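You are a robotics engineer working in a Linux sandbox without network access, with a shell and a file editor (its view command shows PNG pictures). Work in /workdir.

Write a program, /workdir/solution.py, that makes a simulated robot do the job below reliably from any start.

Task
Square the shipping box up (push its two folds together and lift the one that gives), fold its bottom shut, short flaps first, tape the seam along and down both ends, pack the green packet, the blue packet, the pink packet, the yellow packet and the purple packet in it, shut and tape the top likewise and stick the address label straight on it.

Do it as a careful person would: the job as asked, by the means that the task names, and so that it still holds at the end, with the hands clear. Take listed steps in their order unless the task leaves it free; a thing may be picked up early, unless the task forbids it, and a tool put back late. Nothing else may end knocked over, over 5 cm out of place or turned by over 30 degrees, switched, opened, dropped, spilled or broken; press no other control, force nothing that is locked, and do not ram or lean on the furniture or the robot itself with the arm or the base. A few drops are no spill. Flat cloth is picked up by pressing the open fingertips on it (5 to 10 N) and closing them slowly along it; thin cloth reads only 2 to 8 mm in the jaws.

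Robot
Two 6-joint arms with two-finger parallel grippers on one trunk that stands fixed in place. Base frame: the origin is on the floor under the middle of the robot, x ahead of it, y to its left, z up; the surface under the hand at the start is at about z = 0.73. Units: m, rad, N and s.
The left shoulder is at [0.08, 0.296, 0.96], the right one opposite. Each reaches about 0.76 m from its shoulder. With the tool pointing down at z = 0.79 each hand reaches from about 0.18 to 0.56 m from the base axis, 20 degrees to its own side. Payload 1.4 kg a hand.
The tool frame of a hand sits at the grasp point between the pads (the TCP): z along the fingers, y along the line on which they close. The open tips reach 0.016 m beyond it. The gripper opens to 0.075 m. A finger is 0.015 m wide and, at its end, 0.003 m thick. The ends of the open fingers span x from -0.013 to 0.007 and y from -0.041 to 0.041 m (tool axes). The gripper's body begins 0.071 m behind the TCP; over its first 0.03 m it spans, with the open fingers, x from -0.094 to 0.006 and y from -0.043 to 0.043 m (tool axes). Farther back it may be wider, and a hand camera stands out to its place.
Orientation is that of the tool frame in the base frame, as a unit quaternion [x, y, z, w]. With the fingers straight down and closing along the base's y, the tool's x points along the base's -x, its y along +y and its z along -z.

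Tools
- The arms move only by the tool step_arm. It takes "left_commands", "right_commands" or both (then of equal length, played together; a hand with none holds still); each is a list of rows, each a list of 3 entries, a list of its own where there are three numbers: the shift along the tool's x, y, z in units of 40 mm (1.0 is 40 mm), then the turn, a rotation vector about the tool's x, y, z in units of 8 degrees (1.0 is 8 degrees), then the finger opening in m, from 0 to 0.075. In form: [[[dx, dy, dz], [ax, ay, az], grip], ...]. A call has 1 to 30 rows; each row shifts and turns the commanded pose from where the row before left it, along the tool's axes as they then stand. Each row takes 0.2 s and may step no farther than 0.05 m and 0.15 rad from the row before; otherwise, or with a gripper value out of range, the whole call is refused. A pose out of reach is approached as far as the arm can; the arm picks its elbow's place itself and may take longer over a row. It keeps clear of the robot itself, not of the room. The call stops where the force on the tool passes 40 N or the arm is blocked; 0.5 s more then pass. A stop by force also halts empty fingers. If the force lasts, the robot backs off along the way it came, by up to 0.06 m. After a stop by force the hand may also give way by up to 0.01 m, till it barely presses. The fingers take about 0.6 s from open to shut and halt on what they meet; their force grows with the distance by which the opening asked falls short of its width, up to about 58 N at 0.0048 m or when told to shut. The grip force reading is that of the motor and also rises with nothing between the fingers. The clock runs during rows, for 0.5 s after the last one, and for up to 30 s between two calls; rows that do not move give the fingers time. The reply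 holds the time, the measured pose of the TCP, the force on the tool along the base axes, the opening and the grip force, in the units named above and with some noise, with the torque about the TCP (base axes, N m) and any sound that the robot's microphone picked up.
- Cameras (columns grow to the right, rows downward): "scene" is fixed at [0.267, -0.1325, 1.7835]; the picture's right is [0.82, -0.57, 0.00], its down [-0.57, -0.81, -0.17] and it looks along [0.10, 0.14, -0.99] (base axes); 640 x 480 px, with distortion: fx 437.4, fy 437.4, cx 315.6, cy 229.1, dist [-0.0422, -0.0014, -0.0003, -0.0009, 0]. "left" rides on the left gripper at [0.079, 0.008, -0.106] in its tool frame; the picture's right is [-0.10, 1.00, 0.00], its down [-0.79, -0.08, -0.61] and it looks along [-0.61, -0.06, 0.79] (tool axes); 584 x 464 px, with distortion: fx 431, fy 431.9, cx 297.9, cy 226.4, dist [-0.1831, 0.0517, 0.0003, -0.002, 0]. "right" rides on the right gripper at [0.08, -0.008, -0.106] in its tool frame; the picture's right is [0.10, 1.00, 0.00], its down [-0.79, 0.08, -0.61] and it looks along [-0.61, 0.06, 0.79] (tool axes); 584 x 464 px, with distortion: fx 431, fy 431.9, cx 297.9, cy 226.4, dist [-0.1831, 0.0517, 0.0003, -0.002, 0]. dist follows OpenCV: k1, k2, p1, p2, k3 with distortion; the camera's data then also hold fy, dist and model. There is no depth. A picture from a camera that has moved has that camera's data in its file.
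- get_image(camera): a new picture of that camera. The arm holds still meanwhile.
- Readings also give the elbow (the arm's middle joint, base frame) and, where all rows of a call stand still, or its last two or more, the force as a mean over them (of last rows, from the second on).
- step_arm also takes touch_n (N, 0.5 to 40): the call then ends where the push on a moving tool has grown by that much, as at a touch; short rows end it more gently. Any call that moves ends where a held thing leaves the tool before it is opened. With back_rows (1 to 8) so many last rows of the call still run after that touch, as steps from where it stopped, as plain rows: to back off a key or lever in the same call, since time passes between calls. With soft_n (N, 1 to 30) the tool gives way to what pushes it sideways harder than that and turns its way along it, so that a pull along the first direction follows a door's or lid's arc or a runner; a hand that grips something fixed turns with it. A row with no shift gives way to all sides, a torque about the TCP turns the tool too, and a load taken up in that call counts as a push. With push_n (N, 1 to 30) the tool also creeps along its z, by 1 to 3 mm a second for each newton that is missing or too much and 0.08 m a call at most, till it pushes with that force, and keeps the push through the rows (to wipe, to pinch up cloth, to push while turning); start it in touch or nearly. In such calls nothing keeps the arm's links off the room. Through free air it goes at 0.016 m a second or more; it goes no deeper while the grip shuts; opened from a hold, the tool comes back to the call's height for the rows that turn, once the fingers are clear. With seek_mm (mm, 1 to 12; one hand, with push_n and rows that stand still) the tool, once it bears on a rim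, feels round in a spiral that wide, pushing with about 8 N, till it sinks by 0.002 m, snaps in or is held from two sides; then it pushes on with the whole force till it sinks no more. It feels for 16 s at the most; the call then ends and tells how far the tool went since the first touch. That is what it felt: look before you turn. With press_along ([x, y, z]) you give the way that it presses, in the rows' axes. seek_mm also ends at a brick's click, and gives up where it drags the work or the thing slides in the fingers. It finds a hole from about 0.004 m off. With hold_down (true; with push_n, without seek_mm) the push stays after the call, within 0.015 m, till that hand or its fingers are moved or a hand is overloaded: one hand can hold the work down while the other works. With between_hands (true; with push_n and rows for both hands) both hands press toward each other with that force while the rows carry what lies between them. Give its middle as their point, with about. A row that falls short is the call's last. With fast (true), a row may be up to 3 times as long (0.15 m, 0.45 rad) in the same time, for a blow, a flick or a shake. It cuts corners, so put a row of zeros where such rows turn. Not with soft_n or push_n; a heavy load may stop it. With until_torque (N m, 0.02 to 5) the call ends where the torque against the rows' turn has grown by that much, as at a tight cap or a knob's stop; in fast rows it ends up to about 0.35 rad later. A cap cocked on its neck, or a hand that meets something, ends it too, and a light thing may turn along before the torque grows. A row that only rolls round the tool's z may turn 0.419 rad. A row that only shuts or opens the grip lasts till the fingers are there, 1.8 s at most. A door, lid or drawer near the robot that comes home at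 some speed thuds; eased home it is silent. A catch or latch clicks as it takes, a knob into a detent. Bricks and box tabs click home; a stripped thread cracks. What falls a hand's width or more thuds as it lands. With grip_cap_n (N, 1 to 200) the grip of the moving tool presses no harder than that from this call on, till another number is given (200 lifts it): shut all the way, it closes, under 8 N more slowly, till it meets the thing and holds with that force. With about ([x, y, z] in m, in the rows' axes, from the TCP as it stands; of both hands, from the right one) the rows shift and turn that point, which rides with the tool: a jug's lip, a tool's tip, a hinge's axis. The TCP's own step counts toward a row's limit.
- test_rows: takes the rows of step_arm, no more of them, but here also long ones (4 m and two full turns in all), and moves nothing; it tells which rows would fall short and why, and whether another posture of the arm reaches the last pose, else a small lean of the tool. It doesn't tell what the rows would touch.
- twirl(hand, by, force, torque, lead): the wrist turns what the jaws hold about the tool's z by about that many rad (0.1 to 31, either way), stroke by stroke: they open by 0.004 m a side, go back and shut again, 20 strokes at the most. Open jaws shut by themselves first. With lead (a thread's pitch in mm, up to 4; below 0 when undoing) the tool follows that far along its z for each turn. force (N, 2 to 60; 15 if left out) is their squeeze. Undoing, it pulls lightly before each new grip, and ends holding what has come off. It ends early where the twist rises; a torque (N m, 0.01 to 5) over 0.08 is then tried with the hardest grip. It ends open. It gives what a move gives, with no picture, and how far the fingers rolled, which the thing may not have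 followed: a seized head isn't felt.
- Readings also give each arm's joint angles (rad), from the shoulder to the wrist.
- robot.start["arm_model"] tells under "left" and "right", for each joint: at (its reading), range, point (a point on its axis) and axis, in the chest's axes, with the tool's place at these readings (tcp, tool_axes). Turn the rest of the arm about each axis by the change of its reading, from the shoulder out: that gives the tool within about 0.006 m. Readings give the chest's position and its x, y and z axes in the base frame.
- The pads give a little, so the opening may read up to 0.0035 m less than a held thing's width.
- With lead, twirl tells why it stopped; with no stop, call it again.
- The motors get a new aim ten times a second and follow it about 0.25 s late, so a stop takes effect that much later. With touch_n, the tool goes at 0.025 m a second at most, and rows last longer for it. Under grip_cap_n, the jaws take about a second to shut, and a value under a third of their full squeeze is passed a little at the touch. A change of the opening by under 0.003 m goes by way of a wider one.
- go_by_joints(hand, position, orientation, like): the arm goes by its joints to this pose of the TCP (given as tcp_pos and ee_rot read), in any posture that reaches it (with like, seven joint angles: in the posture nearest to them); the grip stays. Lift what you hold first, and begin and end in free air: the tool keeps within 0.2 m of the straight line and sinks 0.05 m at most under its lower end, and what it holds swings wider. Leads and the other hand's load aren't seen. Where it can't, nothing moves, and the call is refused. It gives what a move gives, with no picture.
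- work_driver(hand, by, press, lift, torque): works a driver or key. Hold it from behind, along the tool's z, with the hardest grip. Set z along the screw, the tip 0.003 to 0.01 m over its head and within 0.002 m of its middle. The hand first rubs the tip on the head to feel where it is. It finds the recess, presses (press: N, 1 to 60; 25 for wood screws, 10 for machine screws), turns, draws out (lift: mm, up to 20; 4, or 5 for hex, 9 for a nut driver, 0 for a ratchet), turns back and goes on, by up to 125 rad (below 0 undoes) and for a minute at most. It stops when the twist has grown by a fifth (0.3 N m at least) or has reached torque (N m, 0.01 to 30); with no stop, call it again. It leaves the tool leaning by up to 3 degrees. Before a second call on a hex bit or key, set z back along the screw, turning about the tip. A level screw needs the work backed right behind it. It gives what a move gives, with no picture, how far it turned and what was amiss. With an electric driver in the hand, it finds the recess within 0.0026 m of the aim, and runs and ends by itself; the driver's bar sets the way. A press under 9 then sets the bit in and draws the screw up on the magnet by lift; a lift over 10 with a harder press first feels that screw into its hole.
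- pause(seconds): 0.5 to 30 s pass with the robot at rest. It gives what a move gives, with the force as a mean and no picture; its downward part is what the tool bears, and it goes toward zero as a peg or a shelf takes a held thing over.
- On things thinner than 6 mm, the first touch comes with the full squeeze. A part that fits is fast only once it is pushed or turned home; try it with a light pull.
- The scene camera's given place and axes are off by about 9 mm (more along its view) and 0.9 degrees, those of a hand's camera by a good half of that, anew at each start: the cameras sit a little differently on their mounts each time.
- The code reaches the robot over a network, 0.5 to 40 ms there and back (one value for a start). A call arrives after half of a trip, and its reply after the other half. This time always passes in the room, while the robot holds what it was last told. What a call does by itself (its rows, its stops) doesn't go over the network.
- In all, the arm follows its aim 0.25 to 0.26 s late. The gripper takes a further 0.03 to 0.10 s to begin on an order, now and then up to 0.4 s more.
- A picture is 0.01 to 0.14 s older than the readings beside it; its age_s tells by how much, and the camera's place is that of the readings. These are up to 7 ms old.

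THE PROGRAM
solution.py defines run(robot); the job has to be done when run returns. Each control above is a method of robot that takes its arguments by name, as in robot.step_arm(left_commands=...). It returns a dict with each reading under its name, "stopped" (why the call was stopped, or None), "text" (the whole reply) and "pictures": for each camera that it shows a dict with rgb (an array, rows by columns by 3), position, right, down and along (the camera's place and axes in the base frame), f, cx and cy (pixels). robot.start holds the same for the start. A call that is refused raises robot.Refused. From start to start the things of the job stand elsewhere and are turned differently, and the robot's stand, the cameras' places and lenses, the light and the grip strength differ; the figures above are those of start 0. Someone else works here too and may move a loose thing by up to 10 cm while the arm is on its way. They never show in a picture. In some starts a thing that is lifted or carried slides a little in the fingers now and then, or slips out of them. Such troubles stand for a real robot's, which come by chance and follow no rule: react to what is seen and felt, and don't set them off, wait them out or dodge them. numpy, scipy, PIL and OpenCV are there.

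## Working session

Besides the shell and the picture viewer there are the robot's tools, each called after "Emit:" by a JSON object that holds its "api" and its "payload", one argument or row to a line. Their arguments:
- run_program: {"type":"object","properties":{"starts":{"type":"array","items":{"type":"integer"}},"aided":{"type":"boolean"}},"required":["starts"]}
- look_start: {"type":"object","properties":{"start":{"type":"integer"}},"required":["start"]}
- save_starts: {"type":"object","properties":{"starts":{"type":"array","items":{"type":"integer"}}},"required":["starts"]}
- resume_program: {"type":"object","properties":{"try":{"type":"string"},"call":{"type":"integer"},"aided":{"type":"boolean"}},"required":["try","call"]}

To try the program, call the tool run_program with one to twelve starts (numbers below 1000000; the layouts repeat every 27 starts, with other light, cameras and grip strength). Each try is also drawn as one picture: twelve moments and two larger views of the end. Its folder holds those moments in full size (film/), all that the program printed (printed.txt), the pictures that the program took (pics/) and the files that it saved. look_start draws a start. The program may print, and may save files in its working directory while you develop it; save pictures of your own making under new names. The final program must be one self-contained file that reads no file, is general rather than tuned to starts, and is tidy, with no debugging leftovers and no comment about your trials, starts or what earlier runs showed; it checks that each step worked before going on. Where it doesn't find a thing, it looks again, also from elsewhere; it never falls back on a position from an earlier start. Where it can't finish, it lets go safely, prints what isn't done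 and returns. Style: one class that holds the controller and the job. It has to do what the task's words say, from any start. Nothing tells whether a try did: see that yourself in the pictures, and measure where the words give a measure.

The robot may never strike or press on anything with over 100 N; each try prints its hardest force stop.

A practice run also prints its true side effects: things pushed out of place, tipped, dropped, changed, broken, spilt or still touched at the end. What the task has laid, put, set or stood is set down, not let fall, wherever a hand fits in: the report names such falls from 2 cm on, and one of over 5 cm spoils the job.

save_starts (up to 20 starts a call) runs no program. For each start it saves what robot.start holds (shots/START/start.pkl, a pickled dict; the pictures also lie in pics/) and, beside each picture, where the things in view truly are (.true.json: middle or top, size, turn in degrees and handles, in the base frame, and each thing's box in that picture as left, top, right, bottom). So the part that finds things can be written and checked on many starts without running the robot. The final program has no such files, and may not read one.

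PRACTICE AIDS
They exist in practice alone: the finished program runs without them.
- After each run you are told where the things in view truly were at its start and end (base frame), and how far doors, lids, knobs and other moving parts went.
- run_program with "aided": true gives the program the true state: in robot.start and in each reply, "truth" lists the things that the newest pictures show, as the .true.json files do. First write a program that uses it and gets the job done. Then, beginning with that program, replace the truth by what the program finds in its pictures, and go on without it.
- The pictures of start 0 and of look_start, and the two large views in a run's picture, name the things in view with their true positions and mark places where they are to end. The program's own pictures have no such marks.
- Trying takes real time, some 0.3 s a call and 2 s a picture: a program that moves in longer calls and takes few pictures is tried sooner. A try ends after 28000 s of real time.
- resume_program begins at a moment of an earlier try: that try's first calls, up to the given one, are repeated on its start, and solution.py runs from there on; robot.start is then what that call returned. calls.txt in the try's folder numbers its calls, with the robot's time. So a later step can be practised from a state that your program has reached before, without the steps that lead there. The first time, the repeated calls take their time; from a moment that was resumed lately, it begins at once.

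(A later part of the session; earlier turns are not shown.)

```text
truly, parts that move: shipping box left bottom flap turns from 90 (shut) to 0 (open) degrees: 0 at the start, 0 to 147.7 on the way, 89.7 at the end; shipping box front bottom flap turns from 90 (shut) to 0 (open) degrees: 0 at the start, -1.5 to 90.3 on the way, 87.1 at the end; shipping box left wall turns from 90 (shut) to 0 (open) degrees: 2 at the start, 2 to 135 on the way, 87.7 at the end; shipping box back bottom flap turns from 90 (shut) to 0 (open) degrees: 0 at the start, -1.5 to 90.3 on the way, 87.9 at the end; shipping box right bottom flap turns from 90 (shut) to 0 (open) degrees: -0 at the start, -0.2 to 148.7 on the way, 89.7 at the end; shipping box back wall turns from 90 (shut) to 0 (open) degrees: 178 at the start, 45 to 178 on the way, 92.3 at the end; shipping box left top flap turns from 90 (shut) to 0 (open) degrees: 0 at the start, -0.1 to 3.1 on the way, 1.4 at the end; shipping box front top flap turns from 90 (shut) to 0 (open) degrees: 0 at the start, -2.1 to 5.3 on the way, 0.6 at the end
squaring the box: stopped in row 3 (right hand): the arm was blocked; the commanded pose is now the measured one
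squaring the box: stopped in row 3 (right hand): the arm was blocked; the commanded pose is now the measured one
sealing the bottom: a pose is out of reach
sealing the bottom: a pose is out of reach
sealing the bottom: a pose is out of reach
sealing the bottom: a pose is out of reach
packing the yellow packet: there is no room to get at the yellow packet
packing the yellow packet: stopped in row 5 (left hand): the force on the tool passed its limit at 40 N (the readings are from after the stop); the commanded pose is now the measured one
packing the yellow packet: stopped in row 4 (left hand): the force on the tool passed its limit at 40 N (the readings are from after the stop); the commanded pose is now the measured one
packing the yellow packet: the yellow packet doesn't lie flat
packing the yellow packet: not where it was: yellow
sealing the top: stopped in row 10 (left hand): the force on the tool passed its limit at 40 N (the readings are from after the stop); the commanded pose is now the measured one
sealing the top: not where it was: box
sealing the top: stopped in row 9 (right hand): the force on the tool passed its limit at 42 N (the readings are from after the stop); the commanded pose is now the measured one
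sealing the top: not where it was: box
sealing the top: not where it was: box
sealing the top: not where it was: box
sealing the top: stopped in row 10 (right hand): the force on the tool passed its limit at 48 N (the readings are from after the stop); the commanded pose is now the measured one
Not done: sealing the top, laying the tape gun down, sticking the label

start 130: the program ran to its end; ended at 720 s after 245 calls; force stops 0; side effects: none; picture: runs/060_start130/film.png
truly, at the start (base frame, m): shipping box middle [0.411, 0.156, 0.732], turned -83.0 degrees; green packet middle [0.679, 0.279, 0.746], turned -82.0 degrees; shipping box inside top [0.367, 0.151, 0.818], turned -83.0 degrees; blue packet middle [0.686, 0.167, 0.745], turned -100.0 degrees; pink packet middle [0.671, 0.071, 0.742], turned -2.0 degrees; yellow packet middle [0.703, -0.078, 0.744], turned 161.0 degrees; purple packet middle [0.421, -0.203, 0.742], turned -27.0 degrees; address label middle [0.523, -0.191, 0.805], turned -96.0 degrees; shipping box left bottom flap middle [0.318, 0.18, 0.739], turned to 0.0 degrees (shut 90.0, open 0.0); shipping box left wall middle [0.407, 0.191, 0.739], turned to 2.0 degrees (shut 90.0, open 0.0); shipping box front bottom flap middle [0.318, 0.145, 0.732], turned to 0.0 degrees (shut 90.0, open 0.0); shipping box left top flap middle [0.496, 0.202, 0.739], turned to 0.0 degrees (shut 90.0, open 0.0); red rag middle [0.555, -0.638, 0.747]; shipping box front top flap middle [0.505, 0.168, 0.732], turned to 0.0 degrees (shut 90.0, open 0.0); shipping box back bottom flap middle [0.339, -0.024, 0.742], turned to 0.0 degrees (shut 90.0, open 0.0); shipping box back wall middle [0.432, -0.012, 0.742], turned to 178.0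 degrees (shut 90.0, open 0.0)
truly, at the end (base frame, m): shipping box middle [0.218, 0.163, 0.858], turned -110.0 degrees; green packet middle [0.679, 0.279, 0.746], turned -82.0 degrees; shipping box inside top [0.296, 0.133, 0.908], turned -110.0 degrees; blue packet middle [0.686, 0.167, 0.745], turned -100.0 degrees; pink packet middle [0.671, 0.071, 0.742], turned -2.0 degrees; yellow packet middle [0.703, -0.078, 0.744], turned 161.0 degrees; purple packet middle [0.421, -0.203, 0.742], turned -27.0 degrees; address label middle [0.523, -0.191, 0.805], turned -96.0 degrees; shipping box left bottom flap middle [0.321, 0.205, 0.913], turned to 89.2 degrees (shut 90.0, open 0.0); shipping box front bottom flap middle [0.231, 0.156, 0.948], turned to 29.0 degrees (shut 90.0, open 0.0); small tub middle [0.09, 0.648, 1.0], turned 90.0 degrees; shipping box back bottom flap middle [0.366, 0.1, 0.962], turned to 8.7 degrees (shut 90.0, open 0.0); shipping box left top flap middle [0.345, 0.245, 0.777], turned to 0.5 degrees (shut 90.0, open 0.0); shipping box right bottom flap middle [0.269, 0.056, 0.911], turned to 87.2 degrees (shut 90.0, open 0.0); shipping box back wall middle [0.378, 0.098, 0.869], turned to 92.1 degrees (shut 90.0, open 0.0); shipping box front top flap middle [0.223, 0.163, 0.765], turned to -1.2 degrees (shut 90.0, open 0.0)
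truly, parts that move: shipping box left bottom flap turns from 90 (shut) to 0 (open) degrees: 0 at the start, 0 to 147.6 on the way, 89.2 at the end; shipping box left wall turns from 90 (shut) to 0 (open) degrees: 2 at the start, 2 to 135 on the way, 88 at the end; shipping box front bottom flap turns from 90 (shut) to 0 (open) degrees: 0 at the start, 0 to 57.8 on the way, 29 at the end; shipping box left top flap turns from 90 (shut) to 0 (open) degrees: 0 at the start, -0.2 to 0.5 on the way, 0.5 at the end; shipping box front top flap turns from 90 (shut) to 0 (open) degrees: 0 at the start, -2.6 to 1.8 on the way, -1.2 at the end; shipping box back bottom flap turns from 90 (shut) to 0 (open) degrees: 0 at the start, 0 to 15.9 on the way, 8.7 at the end; shipping box back wall turns from 90 (shut) to 0 (open) degrees: 178 at the start, 45 to 178 on the way, 92.1 at the end; shipping box back top flap turns from 90 (shut) to 0 (open) degrees: 0 at the start, -1.6 to 1.5 on the way, 0.3 at the end
sealing the bottom: the long flaps catch on the short ones
sealing the bottom: the long flaps don't shut
sealing the bottom: there is no room to get at the box
sealing the bottom: not where it was: box
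sealing the bottom: the box isn't in sight
sealing the bottom: the box isn't in sight
sealing the bottom: there is no room to get at the box
Not done: sealing the bottom, laying the tape gun down, turning the box over, packing the green packet, packing the blue packet, packing the pink packet, packing the yellow packet, packing the purple packet, sealing the top, laying the tape gun down, sticking the label

start 132: the program ran to its end; ended at 1216 s after 485 calls; force stops 0; side effects: none; picture: runs/060_start132/film.png
truly, at the start (base frame, m): shipping box middle [0.421, 0.273, 0.732], turned -79.0 degrees; green packet middle [0.663, 0.337, 0.746], turned -76.0 degrees; shipping box inside top [0.377, 0.265, 0.818], turned -79.0 degrees; blue packet middle [0.651, 0.215, 0.745], turned -156.0 degrees; pink packet middle [0.697, -0.019, 0.742], turned 49.0 degrees; yellow packet middle [0.677, 0.114, 0.744], turned 107.0 degrees; purple packet middle [0.387, -0.095, 0.742], turned 50.0 degrees; address label middle [0.523, -0.092, 0.805], turned -91.0 degrees; shipping box left wall middle [0.414, 0.308, 0.739], turned to 2.0 degrees (shut 90.0, open 0.0); shipping box left bottom flap middle [0.326, 0.291, 0.739], turned to 0.0 degrees (shut 90.0, open 0.0); shipping box front bottom flap middle [0.329, 0.255, 0.732], turned to 0.0 degrees (shut 90.0, open 0.0); shipping box left top flap middle [0.503, 0.325, 0.739], turned to 0.0 degrees (shut 90.0, open 0.0); shipping box front top flap middle [0.513, 0.291, 0.732], turned to 0.0 degrees (shut 90.0, open 0.0); red rag middle [0.555, -0.538, 0.747]; shipping box back wall middle [0.453, 0.107, 0.742], turned to 178.0 degrees (shut 90.0, open 0.0); shipping box back bottom flap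 middle [0.361, 0.089, 0.742], turned to 0.0 degrees (shut 90.0, open 0.0)
truly, at the end (base frame, m): shipping box middle [0.279, 0.12, 0.782], turned 80.0 degrees; green packet middle [0.317, 0.108, 0.752], turned 78.0 degrees; shipping box inside top [0.364, 0.105, 0.738], turned 80.0 degrees; blue packet middle [0.51, 0.046, 0.745], turned -158.0 degrees; pink packet middle [0.697, -0.019, 0.742], turned 49.0 degrees; yellow packet middle [0.677, 0.114, 0.744], turned 107.0 degrees; purple packet middle [0.387, -0.095, 0.742], turned 50.0 degrees; address label middle [0.523, -0.092, 0.805], turned -91.0 degrees; shipping box right top flap middle [0.384, 0.222, 0.872], turned to 0.7 degrees (shut 90.0, open 0.0); shipping box front top flap middle [0.279, 0.12, 0.876], turned to -0.0 degrees (shut 90.0, open 0.0); shipping box right wall middle [0.385, 0.222, 0.782], turned to 92.0 degrees (shut 90.0, open 0.0); shipping box back top flap middle [0.448, 0.085, 0.876], turned to 0.7 degrees (shut 90.0, open 0.0); shipping box right bottom flap middle [0.376, 0.18, 0.736], turned to 89.9 degrees (shut 90.0, open 0.0); red tape gun middle [0.496, 0.524, 0.759], turned 15.0 degrees; shipping box left top flap middle [0.343, -0.018, 0.872], turned to 0.1 degrees (shut 90.0, open 0.0)
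truly, parts that move: shipping box left wall turns from 90 (shut) to 0 (open) degrees: 2 at the start, 2 to 135 on the way, 92 at the end; shipping box left bottom flap turns from 90 (shut) to 0 (open) degrees: 0 at the start, 0 to 149.7 on the way, 89.9 at the end; shipping box front bottom flap turns from 90 (shut) to 0 (open) degrees: 0 at the start, 0 to 90.4 on the way, 90.1 at the end; shipping box left top flap turns from 90 (shut) to 0 (open) degrees: 0 at the start, 0 to 0.1 on the way, 0.1 at the end; shipping box front top flap turns from 90 (shut) to 0 (open) degrees: 0 at the start, -0.2 to 1.5 on the way, -0 at the end; shipping box back wall turns from 90 (shut) to 0 (open) degrees: 178 at the start, 45 to 178 on the way, 88 at the end; shipping box back bottom flap turns from 90 (shut) to 0 (open) degrees: 0 at the start, 0 to 90.3 on the way, 90.1 at the end; shipping box back top flap turns from 90 (shut) to 0 (open) degrees: 0 at the start, -0.5 to 0.7 on the way, 0.7 at the end
packing the blue packet: there is no room to get at the blue packet
packing the blue packet: not where it was: blue
packing the blue packet: there is no room to get at the blue packet
packing the blue packet: there is no way into the box for the blue packet
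packing the blue packet: not where it was: blue
packing the blue packet: there is no room to get at the blue packet
packing the blue packet: there is no room to get at the blue packet
Not done: packing the blue packet, packing the pink packet, packing the yellow packet, packing the purple packet, sealing the top, laying the tape gun down, sticking the label

start 118: the program ran to its end; ended at 1005 s after 398 calls; force stops 0; side effects: none; picture: runs/060_start118/film.png
truly, at the start (base frame, m): shipping box middle [0.448, 0.154, 0.732], turned -89.0 degrees; green packet middle [0.727, 0.265, 0.746], turned 171.0 degrees; shipping box inside top [0.403, 0.153, 0.818], turned -89.0 degrees; blue packet middle [0.646, 0.144, 0.745], turned 86.0 degrees; pink packet middle [0.761, -0.199, 0.742], turned 50.0 degrees; yellow packet middle [0.658, -0.013, 0.744], turned -122.0 degrees; purple packet middle [0.479, -0.19, 0.742], turned -159.0 degrees; address label middle [0.579, -0.197, 0.805], turned -87.0 degrees; red rag middle [0.605, -0.638, 0.747]; red tape gun middle [0.527, 0.449, 0.759], turned 6.0 degrees; shipping box left bottom flap middle [0.357, 0.187, 0.739], turned to 0.0 degrees (shut 90.0, open 0.0); label feeder middle [0.605, -0.196, 0.767], turned -87.0 degrees; shipping box front bottom flap middle [0.354, 0.152, 0.732], turned to 0.0 degrees (shut 90.0, open 0.0); shipping box left wall middle [0.447, 0.189, 0.739], turned to 2.0 degrees (shut 90.0, open 0.0); top chest drawer middle [-0.1, 0.656, 0.81], slid to 0.0 (shut 0.0, open 0.343)
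truly, at the end (base frame, m): shipping box middle [0.362, 0.14, 0.866], turned -150.0 degrees; green packet middle [0.727, 0.265, 0.746], turned 171.0 degrees; shipping box inside top [0.406, 0.065, 0.911], turned -150.0 degrees; blue packet middle [0.646, 0.144, 0.745], turned 86.0 degrees; pink packet middle [0.761, -0.199, 0.742], turned 50.0 degrees; yellow packet middle [0.658, -0.013, 0.744], turned -122.0 degrees; purple packet middle [0.479, -0.19, 0.742], turned -159.0 degrees; address label middle [0.579, -0.197, 0.805], turned -87.0 degrees; shipping box front bottom flap middle [0.38, 0.11, 0.943], turned to 53.3 degrees (shut 90.0, open 0.0); shipping box left bottom flap middle [0.476, 0.105, 0.912], turned to 91.4 degrees (shut 90.0, open 0.0); shipping box right bottom flap middle [0.339, 0.028, 0.914], turned to 88.6 degrees (shut 90.0, open 0.0); shipping box left wall middle [0.513, 0.127, 0.866], turned to 91.4 degrees (shut 90.0, open 0.0); red tape gun middle [0.529, 0.448, 0.759], turned 6.0 degrees; shipping box back bottom flap middle [0.436, 0.022, 0.943], turned to 52.7 degrees (shut 90.0, open 0.0); shipping box right wall middle [0.302, 0.005, 0.866], turned to 91.4 degrees (shut 90.0, open 0.0)
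truly, parts that move: shipping box left bottom flap turns from 90 (shut) to 0 (open) degrees: 0 at the start, 0 to 151.8 on the way, 91.4 at the end; shipping box front bottom flap turns from 90 (shut) to 0 (open) degrees: 0 at the start, -1.5 to 90.3 on the way, 53.3 at the end; shipping box left wall turns from 90 (shut) to 0 (open) degrees: 2 at the start, 2 to 135 on the way, 91.4 at the end; top chest drawer slides from 0 (shut) to 343 (open) mm: 0 at the start, 0 to 0 on the way, 0 at the end; shipping box left top flap turns from 90 (shut) to 0 (open) degrees: 0 at the start, -0.4 to 0.4 on the way, 0.2 at the end; shipping box front top flap turns from 90 (shut) to 0 (open) degrees: 0 at the start, -0.5 to 0.8 on the way, 0.8 at the end; shipping box back wall turns from 90 (shut) to 0 (open) degrees: 178 at the start, 45 to 178 on the way, 88.6 at the end; shipping box back bottom flap turns from 90 (shut) to 0 (open) degrees: 0 at the start, -1.5 to 90.3 on the way, 52.7 at the end
sealing the bottom: not where it was: box
sealing the bottom: stopped in row 7 (left hand): the arm was blocked; the commanded pose is now the measured one
sealing the bottom: stopped in row 7 (left hand): the arm was blocked; the commanded pose is now the measured one
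sealing the bottom: stopped in row 7 (left hand): the arm was blocked; the commanded pose is now the measured one
sealing the bottom: stopped in row 7 (left hand): the arm was blocked; the commanded pose is now the measured one
sealing the bottom: stopped in row 7 (left hand): the arm was blocked; the commanded pose is now the measured one
sealing the bottom: stopped in row 7 (left hand): the arm was blocked; the commanded pose is now the measured one
Not done: sealing the bottom, laying the tape gun down, turning the box over, packing the green packet, packing the blue packet, packing the pink packet, packing the yellow packet, packing the purple packet, sealing the top, laying the tape gun down, sticking the label

start 112: the program ran to its end; ended at 1223 s after 414 calls; force stops 0; side effects: none; picture: runs/060_start112/film.png
truly, at the start (base frame, m): shipping box middle [0.439, 0.21, 0.732], turned -80.0 degrees; green packet middle [0.658, 0.253, 0.746], turned 162.0 degrees; shipping box inside top [0.395, 0.202, 0.818], turned -80.0 degrees; blue packet middle [0.655, 0.146, 0.745], turned -121.0 degrees; pink packet middle [0.618, -0.164, 0.742], turned -109.0 degrees; yellow packet middle [0.66, 0.017, 0.744], turned 78.0 degrees; purple packet middle [0.365, -0.197, 0.742], turned -20.0 degrees; address label middle [0.474, -0.183, 0.805], turned -85.0 degrees; shipping box left bottom flap middle [0.344, 0.229, 0.739], turned to 0.0 degrees (shut 90.0, open 0.0); shipping box front bottom flap middle [0.346, 0.194, 0.732], turned to 0.0 degrees (shut 90.0, open 0.0); shipping box left wall middle [0.433, 0.244, 0.739], turned to 2.0 degrees (shut 90.0, open 0.0); shipping box left top flap middle [0.521, 0.259, 0.739], turned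 to 0.0 degrees (shut 90.0, open 0.0); shipping box back bottom flap middle [0.374, 0.027, 0.742], turned to 0.0 degrees (shut 90.0, open 0.0); shipping box front top flap middle [0.531, 0.225, 0.732], turned to 0.0 degrees (shut 90.0, open 0.0); shipping box back wall middle [0.467, 0.042, 0.742], turned to 178.0 degrees (shut 90.0, open 0.0); red tape gun middle [0.47, 0.451, 0.759], turned 5.0 degrees
truly, at the end (base frame, m): shipping box middle [0.31, 0.099, 0.782], turned 59.0 degrees; green packet middle [0.336, 0.088, 0.751], turned 59.0 degrees; shipping box inside top [0.385, 0.054, 0.738], turned 59.0 degrees; blue packet middle [0.421, 0.001, 0.752], turned -121.0 degrees; pink packet middle [0.387, 0.053, 0.746], turned -124.0 degrees; yellow packet middle [0.346, 0.077, 0.781], turned -34.0 degrees; purple packet middle [0.426, 0.039, 0.776], turned 145.0 degrees; address label middle [0.474, -0.183, 0.805], turned -85.0 degrees; tub's lid middle [0.04, 0.648, 1.048], turned 90.0 degrees; shipping box front top flap middle [0.314, 0.096, 0.876], turned to 5.9 degrees (shut 90.0, open 0.0); red tape gun middle [0.468, 0.45, 0.759], turned 5.0 degrees; shipping box right top flap middle [0.425, 0.122, 0.831], turned to 88.2 degrees (shut 90.0, open 0.0); shipping box right wall middle [0.447, 0.159, 0.783], turned to 89.8 degrees (shut 90.0, open 0.0)
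truly, parts that move: shipping box left bottom flap turns from 90 (shut) to 0 (open) degrees: 0 at the start, 0 to 146.4 on the way, 89.7 at the end; shipping box front bottom flap turns from 90 (shut) to 0 (open) degrees: 0 at the start, -0.5 to 90.3 on the way, 90 at the end; shipping box left wall turns from 90 (shut) to 0 (open) degrees: 2 at the start, 2 to 135 on the way, 89.8 at the end; shipping box left top flap turns from 90 (shut) to 0 (open) degrees: 0 at the start, 0 to 135.3 on the way, 81.4 at the end; shipping box back bottom flap turns from 90 (shut) to 0 (open) degrees: 0 at the start, 0 to 90.3 on the way, 89.9 at the end; shipping box front top flap turns from 90 (shut) to 0 (open) degrees: 0 at the start, 0 to 19.9 on the way, 5.9 at the end; shipping box back wall turns from 90 (shut) to 0 (open) degrees: 178 at the start, 45 to 178 on the way, 90.2 at the end; shipping box back top flap turns from 90 (shut) to 0 (open) degrees: 0 at the start, -0.4 to 19.8 on the way, 6.8 at the end
sealing the top: the long flaps catch on the short ones
sealing the top: not where it was: box
sealing the top: not where it was: box
sealing the top: not where it was: box
sealing the top: there is no room to get at the box
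sealing the top: there is no room to get at the box
sealing the top: there is no room to get at the box
Not done: sealing the top, laying the tape gun down, sticking the label

start 114: the program ran to its end; ended at 1219 s after 497 calls; force stops 0; side effects: none; picture: runs/060_start114/film.png
truly, at the start (base frame, m): shipping box middle [0.383, 0.223, 0.732], turned -73.0 degrees; green packet middle [0.602, 0.33, 0.746], turned -92.0 degrees; shipping box inside top [0.341, 0.21, 0.818], turned -73.0 degrees; blue packet middle [0.631, 0.206, 0.745], turned -148.0 degrees; pink packet middle [0.639, 0.064, 0.742], turned -95.0 degrees; yellow packet middle [0.666, -0.114, 0.744], turned 53.0 degrees; purple packet middle [0.388, -0.148, 0.742], turned -52.0 degrees; address label middle [0.487, -0.142, 0.805], turned -88.0 degrees; shipping box left bottom flap middle [0.287, 0.23, 0.739], turned to 0.0 degrees (shut 90.0, open 0.0); shipping box left wall middle [0.373, 0.257, 0.739], turned to 2.0 degrees (shut 90.0, open 0.0); shipping box front bottom flap middle [0.294, 0.195, 0.732], turned to 0.0 degrees (shut 90.0, open 0.0); shipping box left top flap middle [0.459, 0.283, 0.739], turned to 0.0 degrees (shut 90.0, open 0.0); shipping box front top flap middle [0.473, 0.251, 0.732], turned to 0.0 degrees (shut 90.0, open 0.0); shipping box back bottom flap middle [0.344, 0.033, 0.742], turned to 0.0 degrees (shut 90.0, open 0.0); shipping box back wall middle [0.434, 0.061, 0.742], turned to 178.0 degrees (shut 90.0, open 0.0); shipping box right wall middle [0.444, 0.027, 0.735], turned to 2.0 degrees (shut 90.0, open 0.0)
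truly, at the end (base frame, m): shipping box middle [0.358, 0.205, 0.782], turned 37.0 degrees; address label middle [0.38, 0.159, 0.835], turned -54.0 degrees; shipping box front top flap middle [0.384, 0.171, 0.833], turned to 90.2 degrees (shut 90.0, open 0.0); tub's lid middle [0.04, 0.698, 1.048], turned 90.0 degrees; small tub middle [0.04, 0.698, 1.0], turned 90.0 degrees; shipping box right top flap middle [0.47, 0.182, 0.829], turned to 90.7 degrees (shut 90.0, open 0.0); shipping box left top flap middle [0.345, 0.086, 0.829], turned to 90.0 degrees (shut 90.0, open 0.0); shipping box back top flap middle [0.431, 0.098, 0.833], turned to 90.1 degrees (shut 90.0, open 0.0); shipping box right wall middle [0.506, 0.206, 0.782], turned to 91.7 degrees (shut 90.0, open 0.0); red tape gun middle [0.53, 0.465, 0.759], turned 0.0 degrees; red rag middle [0.505, -0.588, 0.747]
truly, parts that move: shipping box left bottom flap turns from 90 (shut) to 0 (open) degrees: 0 at the start, 0 to 154.4 on the way, 89.8 at the end; shipping box left wall turns from 90 (shut) to 0 (open) degrees: 2 at the start, 2 to 135 on the way, 91.7 at the end; shipping box front bottom flap turns from 90 (shut) to 0 (open) degrees: 0 at the start, -1.4 to 90.3 on the way, 90 at the end; shipping box left top flap turns from 90 (shut) to 0 (open) degrees: 0 at the start, 0 to 145 on the way, 90 at the end; shipping box front top flap turns from 90 (shut) to 0 (open) degrees: 0 at the start, 0 to 90.3 on the way, 90.2 at the end; shipping box back bottom flap turns from 90 (shut) to 0 (open) degrees: 0 at the start, -1 to 90.3 on the way, 90 at the end; shipping box back wall turns from 90 (shut) to 0 (open) degrees: 178 at the start, 45 to 178 on the way, 88.3 at the end; shipping box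 right wall turns from 90 (shut) to 0 (open) degrees: 2 at the start, 2 to 135 on the way, 91.7 at the end
sealing the top: the roller didn't get over the far edge
The box is packed, taped and labelled.

start 116: the program ran to its end; ended at 1008 s after 414 calls; force stops 0; side effects: none; picture: runs/060_start116/film.png
truly, at the start (base frame, m): shipping box middle [0.415, 0.185, 0.732], turned -90.0 degrees; green packet middle [0.61, 0.27, 0.746], turned -87.0 degrees; shipping box inside top [0.37, 0.185, 0.818], turned -90.0 degrees; blue packet middle [0.61, 0.15, 0.745], turned -92.0 degrees; pink packet middle [0.61, -0.036, 0.742], turned 108.0 degrees; yellow packet middle [0.642, -0.129, 0.744], turned -35.0 degrees; purple packet middle [0.383, -0.235, 0.742], turned -109.0 degrees; address label middle [0.48, -0.2, 0.805], turned -90.0 degrees; shipping box left bottom flap middle [0.325, 0.22, 0.739], turned to 0.0 degrees (shut 90.0, open 0.0); shipping box front bottom flap middle [0.321, 0.185, 0.732], turned to 0.0 degrees (shut 90.0, open 0.0); red rag middle [0.505, -0.638, 0.747]; shipping box left wall middle [0.415, 0.22, 0.739], turned to 2.0 degrees (shut 90.0, open 0.0); shipping box back bottom flap middle [0.321, 0.015, 0.742], turned to 0.0 degrees (shut 90.0, open 0.0); shipping box back wall middle [0.415, 0.015, 0.742], turned to 178.0 degrees (shut 90.0, open 0.0); shipping box left top flap middle [0.505, 0.22, 0.739], turned to 0.0 degrees (shut 90.0, open 0.0); label feeder middle [0.506, -0.2, 0.767], turned -90.0 degrees
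truly, at the end (base frame, m): shipping box middle [0.375, 0.193, 0.782], turned 34.0 degrees; address label middle [0.394, 0.149, 0.835], turned -55.0 degrees; tub's lid middle [0.04, 0.648, 1.048], turned 90.0 degrees; shipping box front top flap middle [0.399, 0.157, 0.833], turned to 90.2 degrees (shut 90.0, open 0.0); red tape gun middle [0.469, 0.41, 0.759], turned 12.0 degrees; shipping box right top flap middle [0.488, 0.164, 0.828], turned to 90.9 degrees (shut 90.0, open 0.0); shipping box left top flap middle [0.357, 0.077, 0.829], turned to 89.9 degrees (shut 90.0, open 0.0); shipping box back top flap middle [0.446, 0.084, 0.833], turned to 90.1 degrees (shut 90.0, open 0.0); label feeder middle [0.506, -0.2, 0.767], turned -90.0 degrees; shipping box left wall middle [0.321, 0.053, 0.782], turned to 90.2 degrees (shut 90.0, open 0.0)
truly, parts that move: shipping box left bottom flap turns from 90 (shut) to 0 (open) degrees: 0 at the start, 0 to 151.2 on the way, 89.8 at the end; shipping box front bottom flap turns from 90 (shut) to 0 (open) degrees: 0 at the start, -0.6 to 90.3 on the way, 90 at the end; shipping box left wall turns from 90 (shut) to 0 (open) degrees: 2 at the start, 2 to 135 on the way, 90.2 at the end; shipping box back bottom flap turns from 90 (shut) to 0 (open) degrees: 0 at the start, 0 to 90.3 on the way, 90 at the end; shipping box back wall turns from 90 (shut) to 0 (open) degrees: 178 at the start, 45 to 178 on the way, 89.8 at the end; shipping box left top flap turns from 90 (shut) to 0 (open) degrees: 0 at the start, 0 to 145.8 on the way, 89.9 at the end; shipping box front top flap turns from 90 (shut) to 0 (open) degrees: 0 at the start, -0.4 to 90.3 on the way, 90.2 at the end; shipping box back top flap turns from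 90 (shut) to 0 (open) degrees: 0 at the start, -2 to 90.3 on the way, 90.1 at the end
laying the tape gun down: stopped in row 1 (left hand): the held thing left the tool; the commanded pose is now the measured one
The box is packed, taped and labelled.

start 117: the program ran to its end; ended at 1403 s after 511 calls; force stops 0; side effects: none; picture: runs/060_start117/film.png
truly, at the start (base frame, m): shipping box middle [0.415, 0.185, 0.732], turned -90.0 degrees; green packet middle [0.61, 0.27, 0.746], turned -87.0 degrees; shipping box inside top [0.37, 0.185, 0.818], turned -90.0 degrees; blue packet middle [0.61, 0.15, 0.745], turned -92.0 degrees; pink packet middle [0.654, 0.033, 0.742], turned -7.0 degrees; yellow packet middle [0.651, -0.132, 0.744], turned -78.0 degrees; purple packet middle [0.391, -0.2, 0.742], turned 75.0 degrees; address label middle [0.48, -0.2, 0.805], turned -90.0 degrees; shipping box left bottom flap middle [0.325, 0.22, 0.739], turned to 0.0 degrees (shut 90.0, open 0.0); shipping box front bottom flap middle [0.321, 0.185, 0.732], turned to 0.0 degrees (shut 90.0, open 0.0); shipping box left wall middle [0.415, 0.22, 0.739], turned to 2.0 degrees (shut 90.0, open 0.0); shipping box back bottom flap middle [0.321, 0.015, 0.742], turned to 0.0 degrees (shut 90.0, open 0.0); shipping box back wall middle [0.415, 0.015, 0.742], turned to 178.0 degrees (shut 90.0, open 0.0); shipping box left top flap middle [0.505, 0.22, 0.739], turned to 0.0 degrees (shut 90.0, open 0.0); shipping box front top flap middle [0.509, 0.185, 0.732], turned to 0.0 degrees (shut 90.0, open 0.0); label feeder middle [0.506, -0.2, 0.767], turned -90.0 degrees
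truly, at the end (base frame, m): shipping box middle [0.386, 0.197, 0.782], turned 25.0 degrees; green packet middle [0.403, 0.174, 0.752], turned 25.0 degrees; shipping box inside top [0.423, 0.118, 0.738], turned 25.0 degrees; blue packet middle [0.411, 0.047, 0.753], turned -155.0 degrees; pink packet middle [0.421, 0.121, 0.746], turned -156.0 degrees; yellow packet middle [0.399, 0.157, 0.781], turned -66.0 degrees; purple packet middle [0.488, 0.099, 0.763], turned 84.0 degrees; address label middle [0.48, -0.2, 0.805], turned -90.0 degrees; shipping box front top flap middle [0.387, 0.195, 0.876], turned to 3.1 degrees (shut 90.0, open 0.0); shipping box left top flap middle [0.327, 0.074, 0.869], turned to 25.1 degrees (shut 90.0, open 0.0); red tape gun middle [0.474, 0.411, 0.759], turned 11.0 degrees; shipping box right top flap middle [0.53, 0.169, 0.873], turned to 1.2 degrees (shut 90.0, open 0.0); shipping box front bottom flap middle [0.404, 0.158, 0.732], turned to 89.8 degrees (shut 90.0, open 0.0); shipping box left wall middle [0.31, 0.066, 0.783], turned to 91.3 degrees (shut 90.0, open 0.0); label feeder middle [0.506, -0.2, 0.767], turned -90.0 degrees; shipping box back top flap middle [0.455, 0.039, 0.877], turned to 1.5 degrees (shut 90.0, open 0.0)
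truly, parts that move: shipping box left bottom flap turns from 90 (shut) to 0 (open) degrees: 0 at the start, 0 to 149.8 on the way, 89.7 at the end; shipping box front bottom flap turns from 90 (shut) to 0 (open) degrees: 0 at the start, -0.5 to 90.3 on the way, 89.8 at the end; shipping box left wall turns from 90 (shut) to 0 (open) degrees: 2 at the start, 2 to 135 on the way, 91.3 at the end; shipping box back bottom flap turns from 90 (shut) to 0 (open) degrees: 0 at the start, 0 to 90.3 on the way, 89.7 at the end; shipping box back wall turns from 90 (shut) to 0 (open) degrees: 178 at the start, 45 to 178 on the way, 88.7 at the end; shipping box left top flap turns from 90 (shut) to 0 (open) degrees: 0 at the start, -1.3 to 43 on the way, 25.1 at the end; shipping box front top flap turns from 90 (shut) to 0 (open) degrees: 0 at the start, -0.8 to 14.9 on the way, 3.1 at the end; shipping box back top flap turns from 90 (shut) to 0 (open) degrees: 0 at the start, -1.6 to 1.9 on the way, 1.5 at the end
packing the pink packet: the fingers have missed the pink packet
sealing the top: stopped in row 10 (right hand): the arm was blocked (hand on something outside); the commanded pose is now the measured one
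sealing the top: stopped in row 11 (right hand): the arm was blocked; the commanded pose is now the measured one
sealing the top: not where it was: box
sealing the top: stopped in row 11 (right hand): the arm was blocked; the commanded pose is now the measured one
sealing the top: stopped in row 11 (right hand): the arm was blocked (hand on something outside); the commanded pose is now the measured one
sealing the top: the long flaps catch on the short ones
sealing the top: not where it was: box
Not done: sealing the top, laying the tape gun down, sticking the label

start 119: the program ran to its end; ended at 988 s after 401 calls; force stops 7, the hardest at 43 N; side effects: none; picture: runs/060_start119/film.png
truly, at the start (base frame, m): shipping box middle [0.415, 0.185, 0.732], turned -90.0 degrees; green packet middle [0.61, 0.27, 0.746], turned -87.0 degrees; shipping box inside top [0.37, 0.185, 0.818], turned -90.0 degrees; blue packet middle [0.605, 0.171, 0.745], turned 12.0 degrees; pink packet middle [0.659, 0.053, 0.742], turned 68.0 degrees; yellow packet middle [0.38, -0.23, 0.744], turned 103.0 degrees; purple packet middle [0.277, -0.244, 0.742], turned -110.0 degrees; address label middle [0.48, -0.2, 0.805], turned -90.0 degrees; shipping box left bottom flap middle [0.325, 0.22, 0.739], turned to 0.0 degrees (shut 90.0, open 0.0); shipping box front bottom flap middle [0.321, 0.185, 0.732], turned to 0.0 degrees (shut 90.0, open 0.0); shipping box left wall middle [0.415, 0.22, 0.739], turned to 2.0 degrees (shut 90.0, open 0.0); shipping box left top flap middle [0.505, 0.22, 0.739], turned to 0.0 degrees (shut 90.0, open 0.0); shipping box front top flap middle [0.509, 0.185, 0.732], turned to 0.0 degrees (shut 90.0, open 0.0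); shipping box back bottom flap middle [0.321, 0.015, 0.742], turned to 0.0 degrees (shut 90.0, open 0.0); shipping box back wall middle [0.415, 0.015, 0.742], turned to 178.0 degrees (shut 90.0, open 0.0); red tape gun middle [0.474, 0.409, 0.759], turned 10.0 degrees
truly, at the end (base frame, m): shipping box middle [0.468, 0.234, 0.782], turned 48.0 degrees; green packet middle [0.483, 0.209, 0.752], turned 49.0 degrees; blue packet middle [0.567, 0.126, 0.751], turned 48.0 degrees; pink packet middle [0.526, 0.168, 0.747], turned -134.0 degrees; yellow packet middle [0.503, 0.193, 0.782], turned 137.0 degrees; purple packet middle [0.567, 0.153, 0.787], turned -43.0 degrees; address label middle [0.48, -0.2, 0.805], turned -90.0 degrees; shipping box front top flap middle [0.47, 0.232, 0.876], turned to 4.0 degrees (shut 90.0, open 0.0); tub's lid middle [0.04, 0.648, 1.048], turned 90.0 degrees; small tub middle [0.04, 0.648, 1.0], turned 90.0 degrees; red tape gun middle [0.472, 0.409, 0.759], turned 11.0 degrees; shipping box left top flap middle [0.451, 0.084, 0.872], turned to 1.5 degrees (shut 90.0, open 0.0); shipping box right top flap middle [0.611, 0.264, 0.872], turned to 1.5 degrees (shut 90.0, open 0.0); label feeder middle [0.506, -0.2, 0.767], turned -90.0 degrees
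truly, parts that move: shipping box left bottom flap turns from 90 (shut) to 0 (open) degrees: 0 at the start, 0 to 146.4 on the way, 89.7 at the end; shipping box front bottom flap turns from 90 (shut) to 0 (open) degrees: 0 at the start, -0.3 to 90.3 on the way, 90 at the end; shipping box left wall turns from 90 (shut) to 0 (open) degrees: 2 at the start, 2 to 135 on the way, 91.9 at the end; shipping box left top flap turns from 90 (shut) to 0 (open) degrees: 0 at the start, 0 to 2.3 on the way, 1.5 at the end; shipping box front top flap turns from 90 (shut) to 0 (open) degrees: 0 at the start, 0 to 19.8 on the way, 4 at the end; shipping box back bottom flap turns from 90 (shut) to 0 (open) degrees: 0 at the start, 0 to 90.3 on the way, 90 at the end; shipping box back wall turns from 90 (shut) to 0 (open) degrees: 178 at the start, 45 to 178 on the way, 88.1 at the end; shipping box back top flap turns from 90 (shut) to 0 (open) degrees: 0 at the start, -0.8 to 0.8 on the way, 0.7 at the end
sealing the top: stopped in row 10 (right hand): the force on the tool passed its limit at 42 N (the readings are from after the stop); the commanded pose is now the measured one
sealing the top: stopped in row 10 (right hand): the force on the tool passed its limit at 40 N (the readings are from after the stop); the commanded pose is now the measured one
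sealing the top: stopped in row 15 (right hand): the force on the tool passed its limit at 43 N (the readings are from after the stop); the commanded pose is now the measured one
sealing the top: stopped in row 11 (right hand): the force on the tool passed its limit at 40 N (the readings are from after the stop); the commanded pose is now the measured one
sealing the top: stopped in row 11 (right hand): the force on the tool passed its limit at 40 N (the readings are from after the stop); the commanded pose is now the measured one
sealing the top: stopped in row 17 (right hand): the force on the tool passed its limit at 40 N (the readings are from after the stop); the commanded pose is now the measured one
sealing the top: stopped in row 16 (right hand): the force on the tool passed its limit at 40 N (the readings are from after the stop); the commanded pose is now the measured one
Not done: sealing the top, laying the tape gun down, sticking the label

start 120: the program ran to its end; ended at 1063 s after 429 calls; force stops 0; side effects: none; picture: runs/060_start120/film.png
truly, at the start (base frame, m): shipping box middle [0.465, 0.185, 0.732], turned -90.0 degrees; green packet middle [0.66, 0.27, 0.746], turned -87.0 degrees; shipping box inside top [0.42, 0.185, 0.818], turned -90.0 degrees; blue packet middle [0.66, 0.15, 0.745], turned -92.0 degrees; pink packet middle [0.657, 0.038, 0.742], turned -86.0 degrees; yellow packet middle [0.682, -0.055, 0.744], turned 171.0 degrees; purple packet middle [0.36, -0.159, 0.742], turned -142.0 degrees; address label middle [0.53, -0.2, 0.805], turned -90.0 degrees; shipping box left bottom flap middle [0.375, 0.22, 0.739], turned to 0.0 degrees (shut 90.0, open 0.0); shipping box front bottom flap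 middle [0.371, 0.185, 0.732], turned to 0.0 degrees (shut 90.0, open 0.0); shipping box back bottom flap middle [0.371, 0.015, 0.742], turned to 0.0 degrees (shut 90.0, open 0.0); shipping box left wall middle [0.465, 0.22, 0.739], turned to 2.0 degrees (shut 90.0, open 0.0); shipping box back wall middle [0.465, 0.015, 0.742], turned to 178.0 degrees (shut 90.0, open 0.0); shipping box left top flap middle [0.555, 0.22, 0.739], turned to 0.0 degrees (shut 90.0, open 0.0); shipping box front top flap middle [0.559, 0.185, 0.732], turned to 0.0 degrees (shut 90.0, open 0.0); label feeder middle [0.556, -0.2, 0.767], turned -90.0 degrees
truly, at the end (base frame, m): shipping box middle [0.367, 0.202, 0.782], turned 34.0 degrees; address label middle [0.387, 0.156, 0.835], turned -56.0 degrees; tub's lid middle [0.09, 0.648, 1.048], turned 90.0 degrees; small tub middle [0.09, 0.648, 1.0], turned 90.0 degrees; shipping box front top flap middle [0.391, 0.167, 0.833], turned to 90.2 degrees (shut 90.0, open 0.0); shipping box right top flap middle [0.477, 0.174, 0.829], turned to 90.2 degrees (shut 90.0, open 0.0); shipping box left top flap middle [0.349, 0.083, 0.829], turned to 89.9 degrees (shut 90.0, open 0.0); red tape gun middle [0.518, 0.409, 0.759], turned 11.0 degrees; shipping box back top flap middle [0.435, 0.091, 0.833], turned to 90.1 degrees (shut 90.0, open 0.0); shipping box right wall middle [0.514, 0.197, 0.782], turned to 92.0 degrees (shut 90.0, open 0.0)
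truly, parts that move: shipping box left bottom flap turns from 90 (shut) to 0 (open) degrees: 0 at the start, 0 to 150.6 on the way, 89.7 at the end; shipping box front bottom flap turns from 90 (shut) to 0 (open) degrees: 0 at the start, -1.5 to 90.3 on the way, 90 at the end; shipping box back bottom flap turns from 90 (shut) to 0 (open) degrees: 0 at the start, -1.5 to 90.3 on the way, 90 at the end; shipping box left wall turns from 90 (shut) to 0 (open) degrees: 2 at the start, 2 to 135 on the way, 92 at the end; shipping box back wall turns from 90 (shut) to 0 (open) degrees: 178 at the start, 45 to 178 on the way, 88 at the end; shipping box left top flap turns from 90 (shut) to 0 (open) degrees: 0 at the start, 0 to 148 on the way, 89.9 at the end; shipping box front top flap turns from 90 (shut) to 0 (open) degrees: 0 at the start, -0.2 to 90.3 on the way, 90.2 at the end; shipping box back top flap turns from 90 (shut) to 0 (open) degrees: 0 at the start, -0.9 to 90.3 on the way, 90.1 at the end
The box is packed, taped and labelled.
```

```bash
cd /workdir; for s in 109 128 130 132 118 112 117 119; do echo "== $s"; grep -E "SETBACK" runs/060_start$s/log.txt | cut -c1-210; tail -1 runs/060_start$s/log.txt; done
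```

```text
== 109
#185 SETBACK stopped in row 2 (left hand): the arm was blocked; the commanded pose is now the measured one heed_stop < send < swing < travel < tape_seam < seal
#274 SETBACK stopped in row 1 (left hand): the force on the tool passed its limit at 40 N (the readings are from after the stop); the commanded pose is now the measured one heed_stop < send < fingers < grasp < 
#286 SETBACK not where it was: green confirm < approach < approach < grasp < fetch < pack
#295 SETBACK not where it was: green confirm < approach < approach < grasp < fetch < pack
#298 SETBACK in recover stopped in row 2 (left hand): the force on the tool passed its limit at 40 N (the readings are from after the stop); the commanded pose is now the measured one
#309 SETBACK not where it was: green confirm < approach < approach < grasp < fetch < pack
#320 SETBACK the fingers have missed the green packet grasp < fetch < pack
#325 SETBACK the green packet is out of reach drag < drag < choose_pick < pack
#350 END t=856 cpu=280
== 128
#89 SETBACK stopped in row 3 (right hand): the arm was blocked; the commanded pose is now the measured one heed_stop < send < move < move_both < pop_open < open_box < square < stand_on_top
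#107 SETBACK stopped in row 3 (right hand): the arm was blocked; the commanded pose is now the measured one heed_stop < send < move < move_both < pop_open < open_box < square < stand_on_top
#185 SETBACK a pose is out of reach heed_stop < send < move < roll_tape < tape_seam < seal
#213 SETBACK a pose is out of reach heed_stop < send < move < roll_tape < tape_seam < seal
#241 SETBACK a pose is out of reach heed_stop < send < move < roll_tape < tape_seam < seal
#271 SETBACK a pose is out of reach heed_stop < send < move < roll_tape < tape_seam < seal
#590 SETBACK there is no room to get at the yellow packet approach < approach < grasp < fetch < pack
#609 SETBACK stopped in row 5 (left hand): the force on the tool passed its limit at 40 N (the readings are from after the stop); the commanded pose is now the measured one heed_stop < send < move < drag < drag
#622 SETBACK stopped in row 4 (left hand): the force on the tool passed its limit at 40 N (the readings are from after the stop); the commanded pose is now the measured one heed_stop < send < move < drag < drag
#683 SETBACK the yellow packet doesn't lie flat choose_pick < pack
#707 SETBACK not where it was: yellow confirm < approach < approach < drag < drag < choose_pick < pack
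#769 SETBACK stopped in row 10 (left hand): the force on the tool passed its limit at 40 N (the readings are from after the stop); the commanded pose is now the measured one heed_stop < send < move < fold_short
#780 SETBACK not where it was: box confirm < approach < approach < fold_short < seal
#790 SETBACK stopped in row 9 (right hand): the force on the tool passed its limit at 42 N (the readings are from after the stop); the commanded pose is now the measured one heed_stop < send < move < fold_short
#801 SETBACK not where it was: box confirm < approach < approach < fold_short < seal
#810 SETBACK not where it was: box confirm < approach < approach < fold_short < seal
#819 SETBACK not where it was: box confirm < approach < approach < fold_short < seal
#829 SETBACK stopped in row 10 (right hand): the force on the tool passed its limit at 48 N (the readings are from after the stop); the commanded pose is now the measured one heed_stop < send < move < fold_shor
#853 END t=2040 cpu=606
== 130
#126 SETBACK the long flaps catch on the short ones fold_long < seal
#147 SETBACK the long flaps don't shut fold_long < seal
#153 SETBACK there is no room to get at the box approach < approach < carry_box < steer < bring_box < seal
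#160 SETBACK not where it was: box confirm < approach < approach < carry_box < steer < bring_box < seal
#184 SETBACK the box isn't in sight aim_tape < aim_tape < seal
#220 SETBACK the box isn't in sight take_stock < take_stock < fold_short < seal
#225 SETBACK there is no room to get at the box approach < approach < carry_box < steer < bring_box < seal
#245 END t=720 cpu=331
== 132
#287 SETBACK there is no room to get at the blue packet approach < approach < grasp < fetch < pack
#304 SETBACK not where it was: blue confirm < approach < approach < drag < drag < choose_pick < pack
#345 SETBACK there is no room to get at the blue packet approach < approach < grasp < fetch < pack
#349 SETBACK there is no way into the box for the blue packet choose_pick < pack
#384 SETBACK not where it was: blue confirm < approach < approach < drag < drag < choose_pick < pack
#425 SETBACK there is no room to get at the blue packet approach < approach < grasp < fetch < pack
#465 SETBACK there is no room to get at the blue packet approach < approach < grasp < fetch < pack
#485 END t=1216 cpu=409
== 118
#127 SETBACK not where it was: box confirm < approach < approach < fold_short < seal
#188 SETBACK stopped in row 7 (left hand): the arm was blocked; the commanded pose is now the measured one heed_stop < send < move < tape_seam < seal
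#217 SETBACK stopped in row 7 (left hand): the arm was blocked; the commanded pose is now the measured one heed_stop < send < move < tape_seam < seal
#248 SETBACK stopped in row 7 (left hand): the arm was blocked; the commanded pose is now the measured one heed_stop < send < move < tape_seam < seal
#295 SETBACK stopped in row 7 (left hand): the arm was blocked; the commanded pose is now the measured one heed_stop < send < move < tape_seam < seal
#337 SETBACK stopped in row 7 (left hand): the arm was blocked; the commanded pose is now the measured one heed_stop < send < move < tape_seam < seal
#367 SETBACK stopped in row 7 (left hand): the arm was blocked; the commanded pose is now the measured one heed_stop < send < move < tape_seam < seal
#398 END t=1005 cpu=261
== 112
#332 SETBACK the long flaps catch on the short ones fold_long < seal
#348 SETBACK not where it was: box confirm < approach < approach < fold_long < seal
#364 SETBACK not where it was: box confirm < approach < approach < fold_long < seal
#380 SETBACK not where it was: box confirm < approach < approach < fold_long < seal
#386 SETBACK there is no room to get at the box approach < approach < carry_box < steer < bring_box < seal
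#390 SETBACK there is no room to get at the box approach < approach < carry_box < steer < bring_box < seal
#394 SETBACK there is no room to get at the box approach < approach < carry_box < steer < bring_box < seal
#414 END t=1223 cpu=721
== 117
#254 SETBACK the fingers have missed the pink packet grasp < fetch < pack
#353 SETBACK stopped in row 10 (right hand): the arm was blocked (hand on something outside); the commanded pose is now the measured one heed_stop < send < move < fold_long < seal
#384 SETBACK stopped in row 11 (right hand): the arm was blocked; the commanded pose is now the measured one heed_stop < send < move < fold_long < seal
#414 SETBACK not where it was: box confirm < approach < approach < fold_long < seal
#432 SETBACK stopped in row 11 (right hand): the arm was blocked; the commanded pose is now the measured one heed_stop < send < move < fold_long < seal
#452 SETBACK stopped in row 11 (right hand): the arm was blocked (hand on something outside); the commanded pose is now the measured one heed_stop < send < move < fold_long < seal
#473 SETBACK the long flaps catch on the short ones fold_long < seal
#489 SETBACK not where it was: box confirm < approach < approach < fold_long < seal
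#511 END t=1403 cpu=728
== 119
#304 SETBACK stopped in row 10 (right hand): the force on the tool passed its limit at 42 N (the readings are from after the stop); the commanded pose is now the measured one heed_stop < send < move < fold_shor
#316 SETBACK stopped in row 10 (right hand): the force on the tool passed its limit at 40 N (the readings are from after the stop); the commanded pose is now the measured one heed_stop < send < move < fold_shor
#328 SETBACK stopped in row 15 (right hand): the force on the tool passed its limit at 43 N (the readings are from after the stop); the commanded pose is now the measured one heed_stop < send < move < fold_shor
#340 SETBACK stopped in row 11 (right hand): the force on the tool passed its limit at 40 N (the readings are from after the stop); the commanded pose is now the measured one heed_stop < send < move < fold_shor
#352 SETBACK stopped in row 11 (right hand): the force on the tool passed its limit at 40 N (the readings are from after the stop); the commanded pose is now the measured one heed_stop < send < move < fold_shor
#364 SETBACK stopped in row 17 (right hand): the force on the tool passed its limit at 40 N (the readings are from after the stop); the commanded pose is now the measured one heed_stop < send < move < fold_shor
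#376 SETBACK stopped in row 16 (right hand): the force on the tool passed its limit at 40 N (the readings are from after the stop); the commanded pose is now the measured one heed_stop < send < move < fold_shor
#401 END t=988 cpu=248
```

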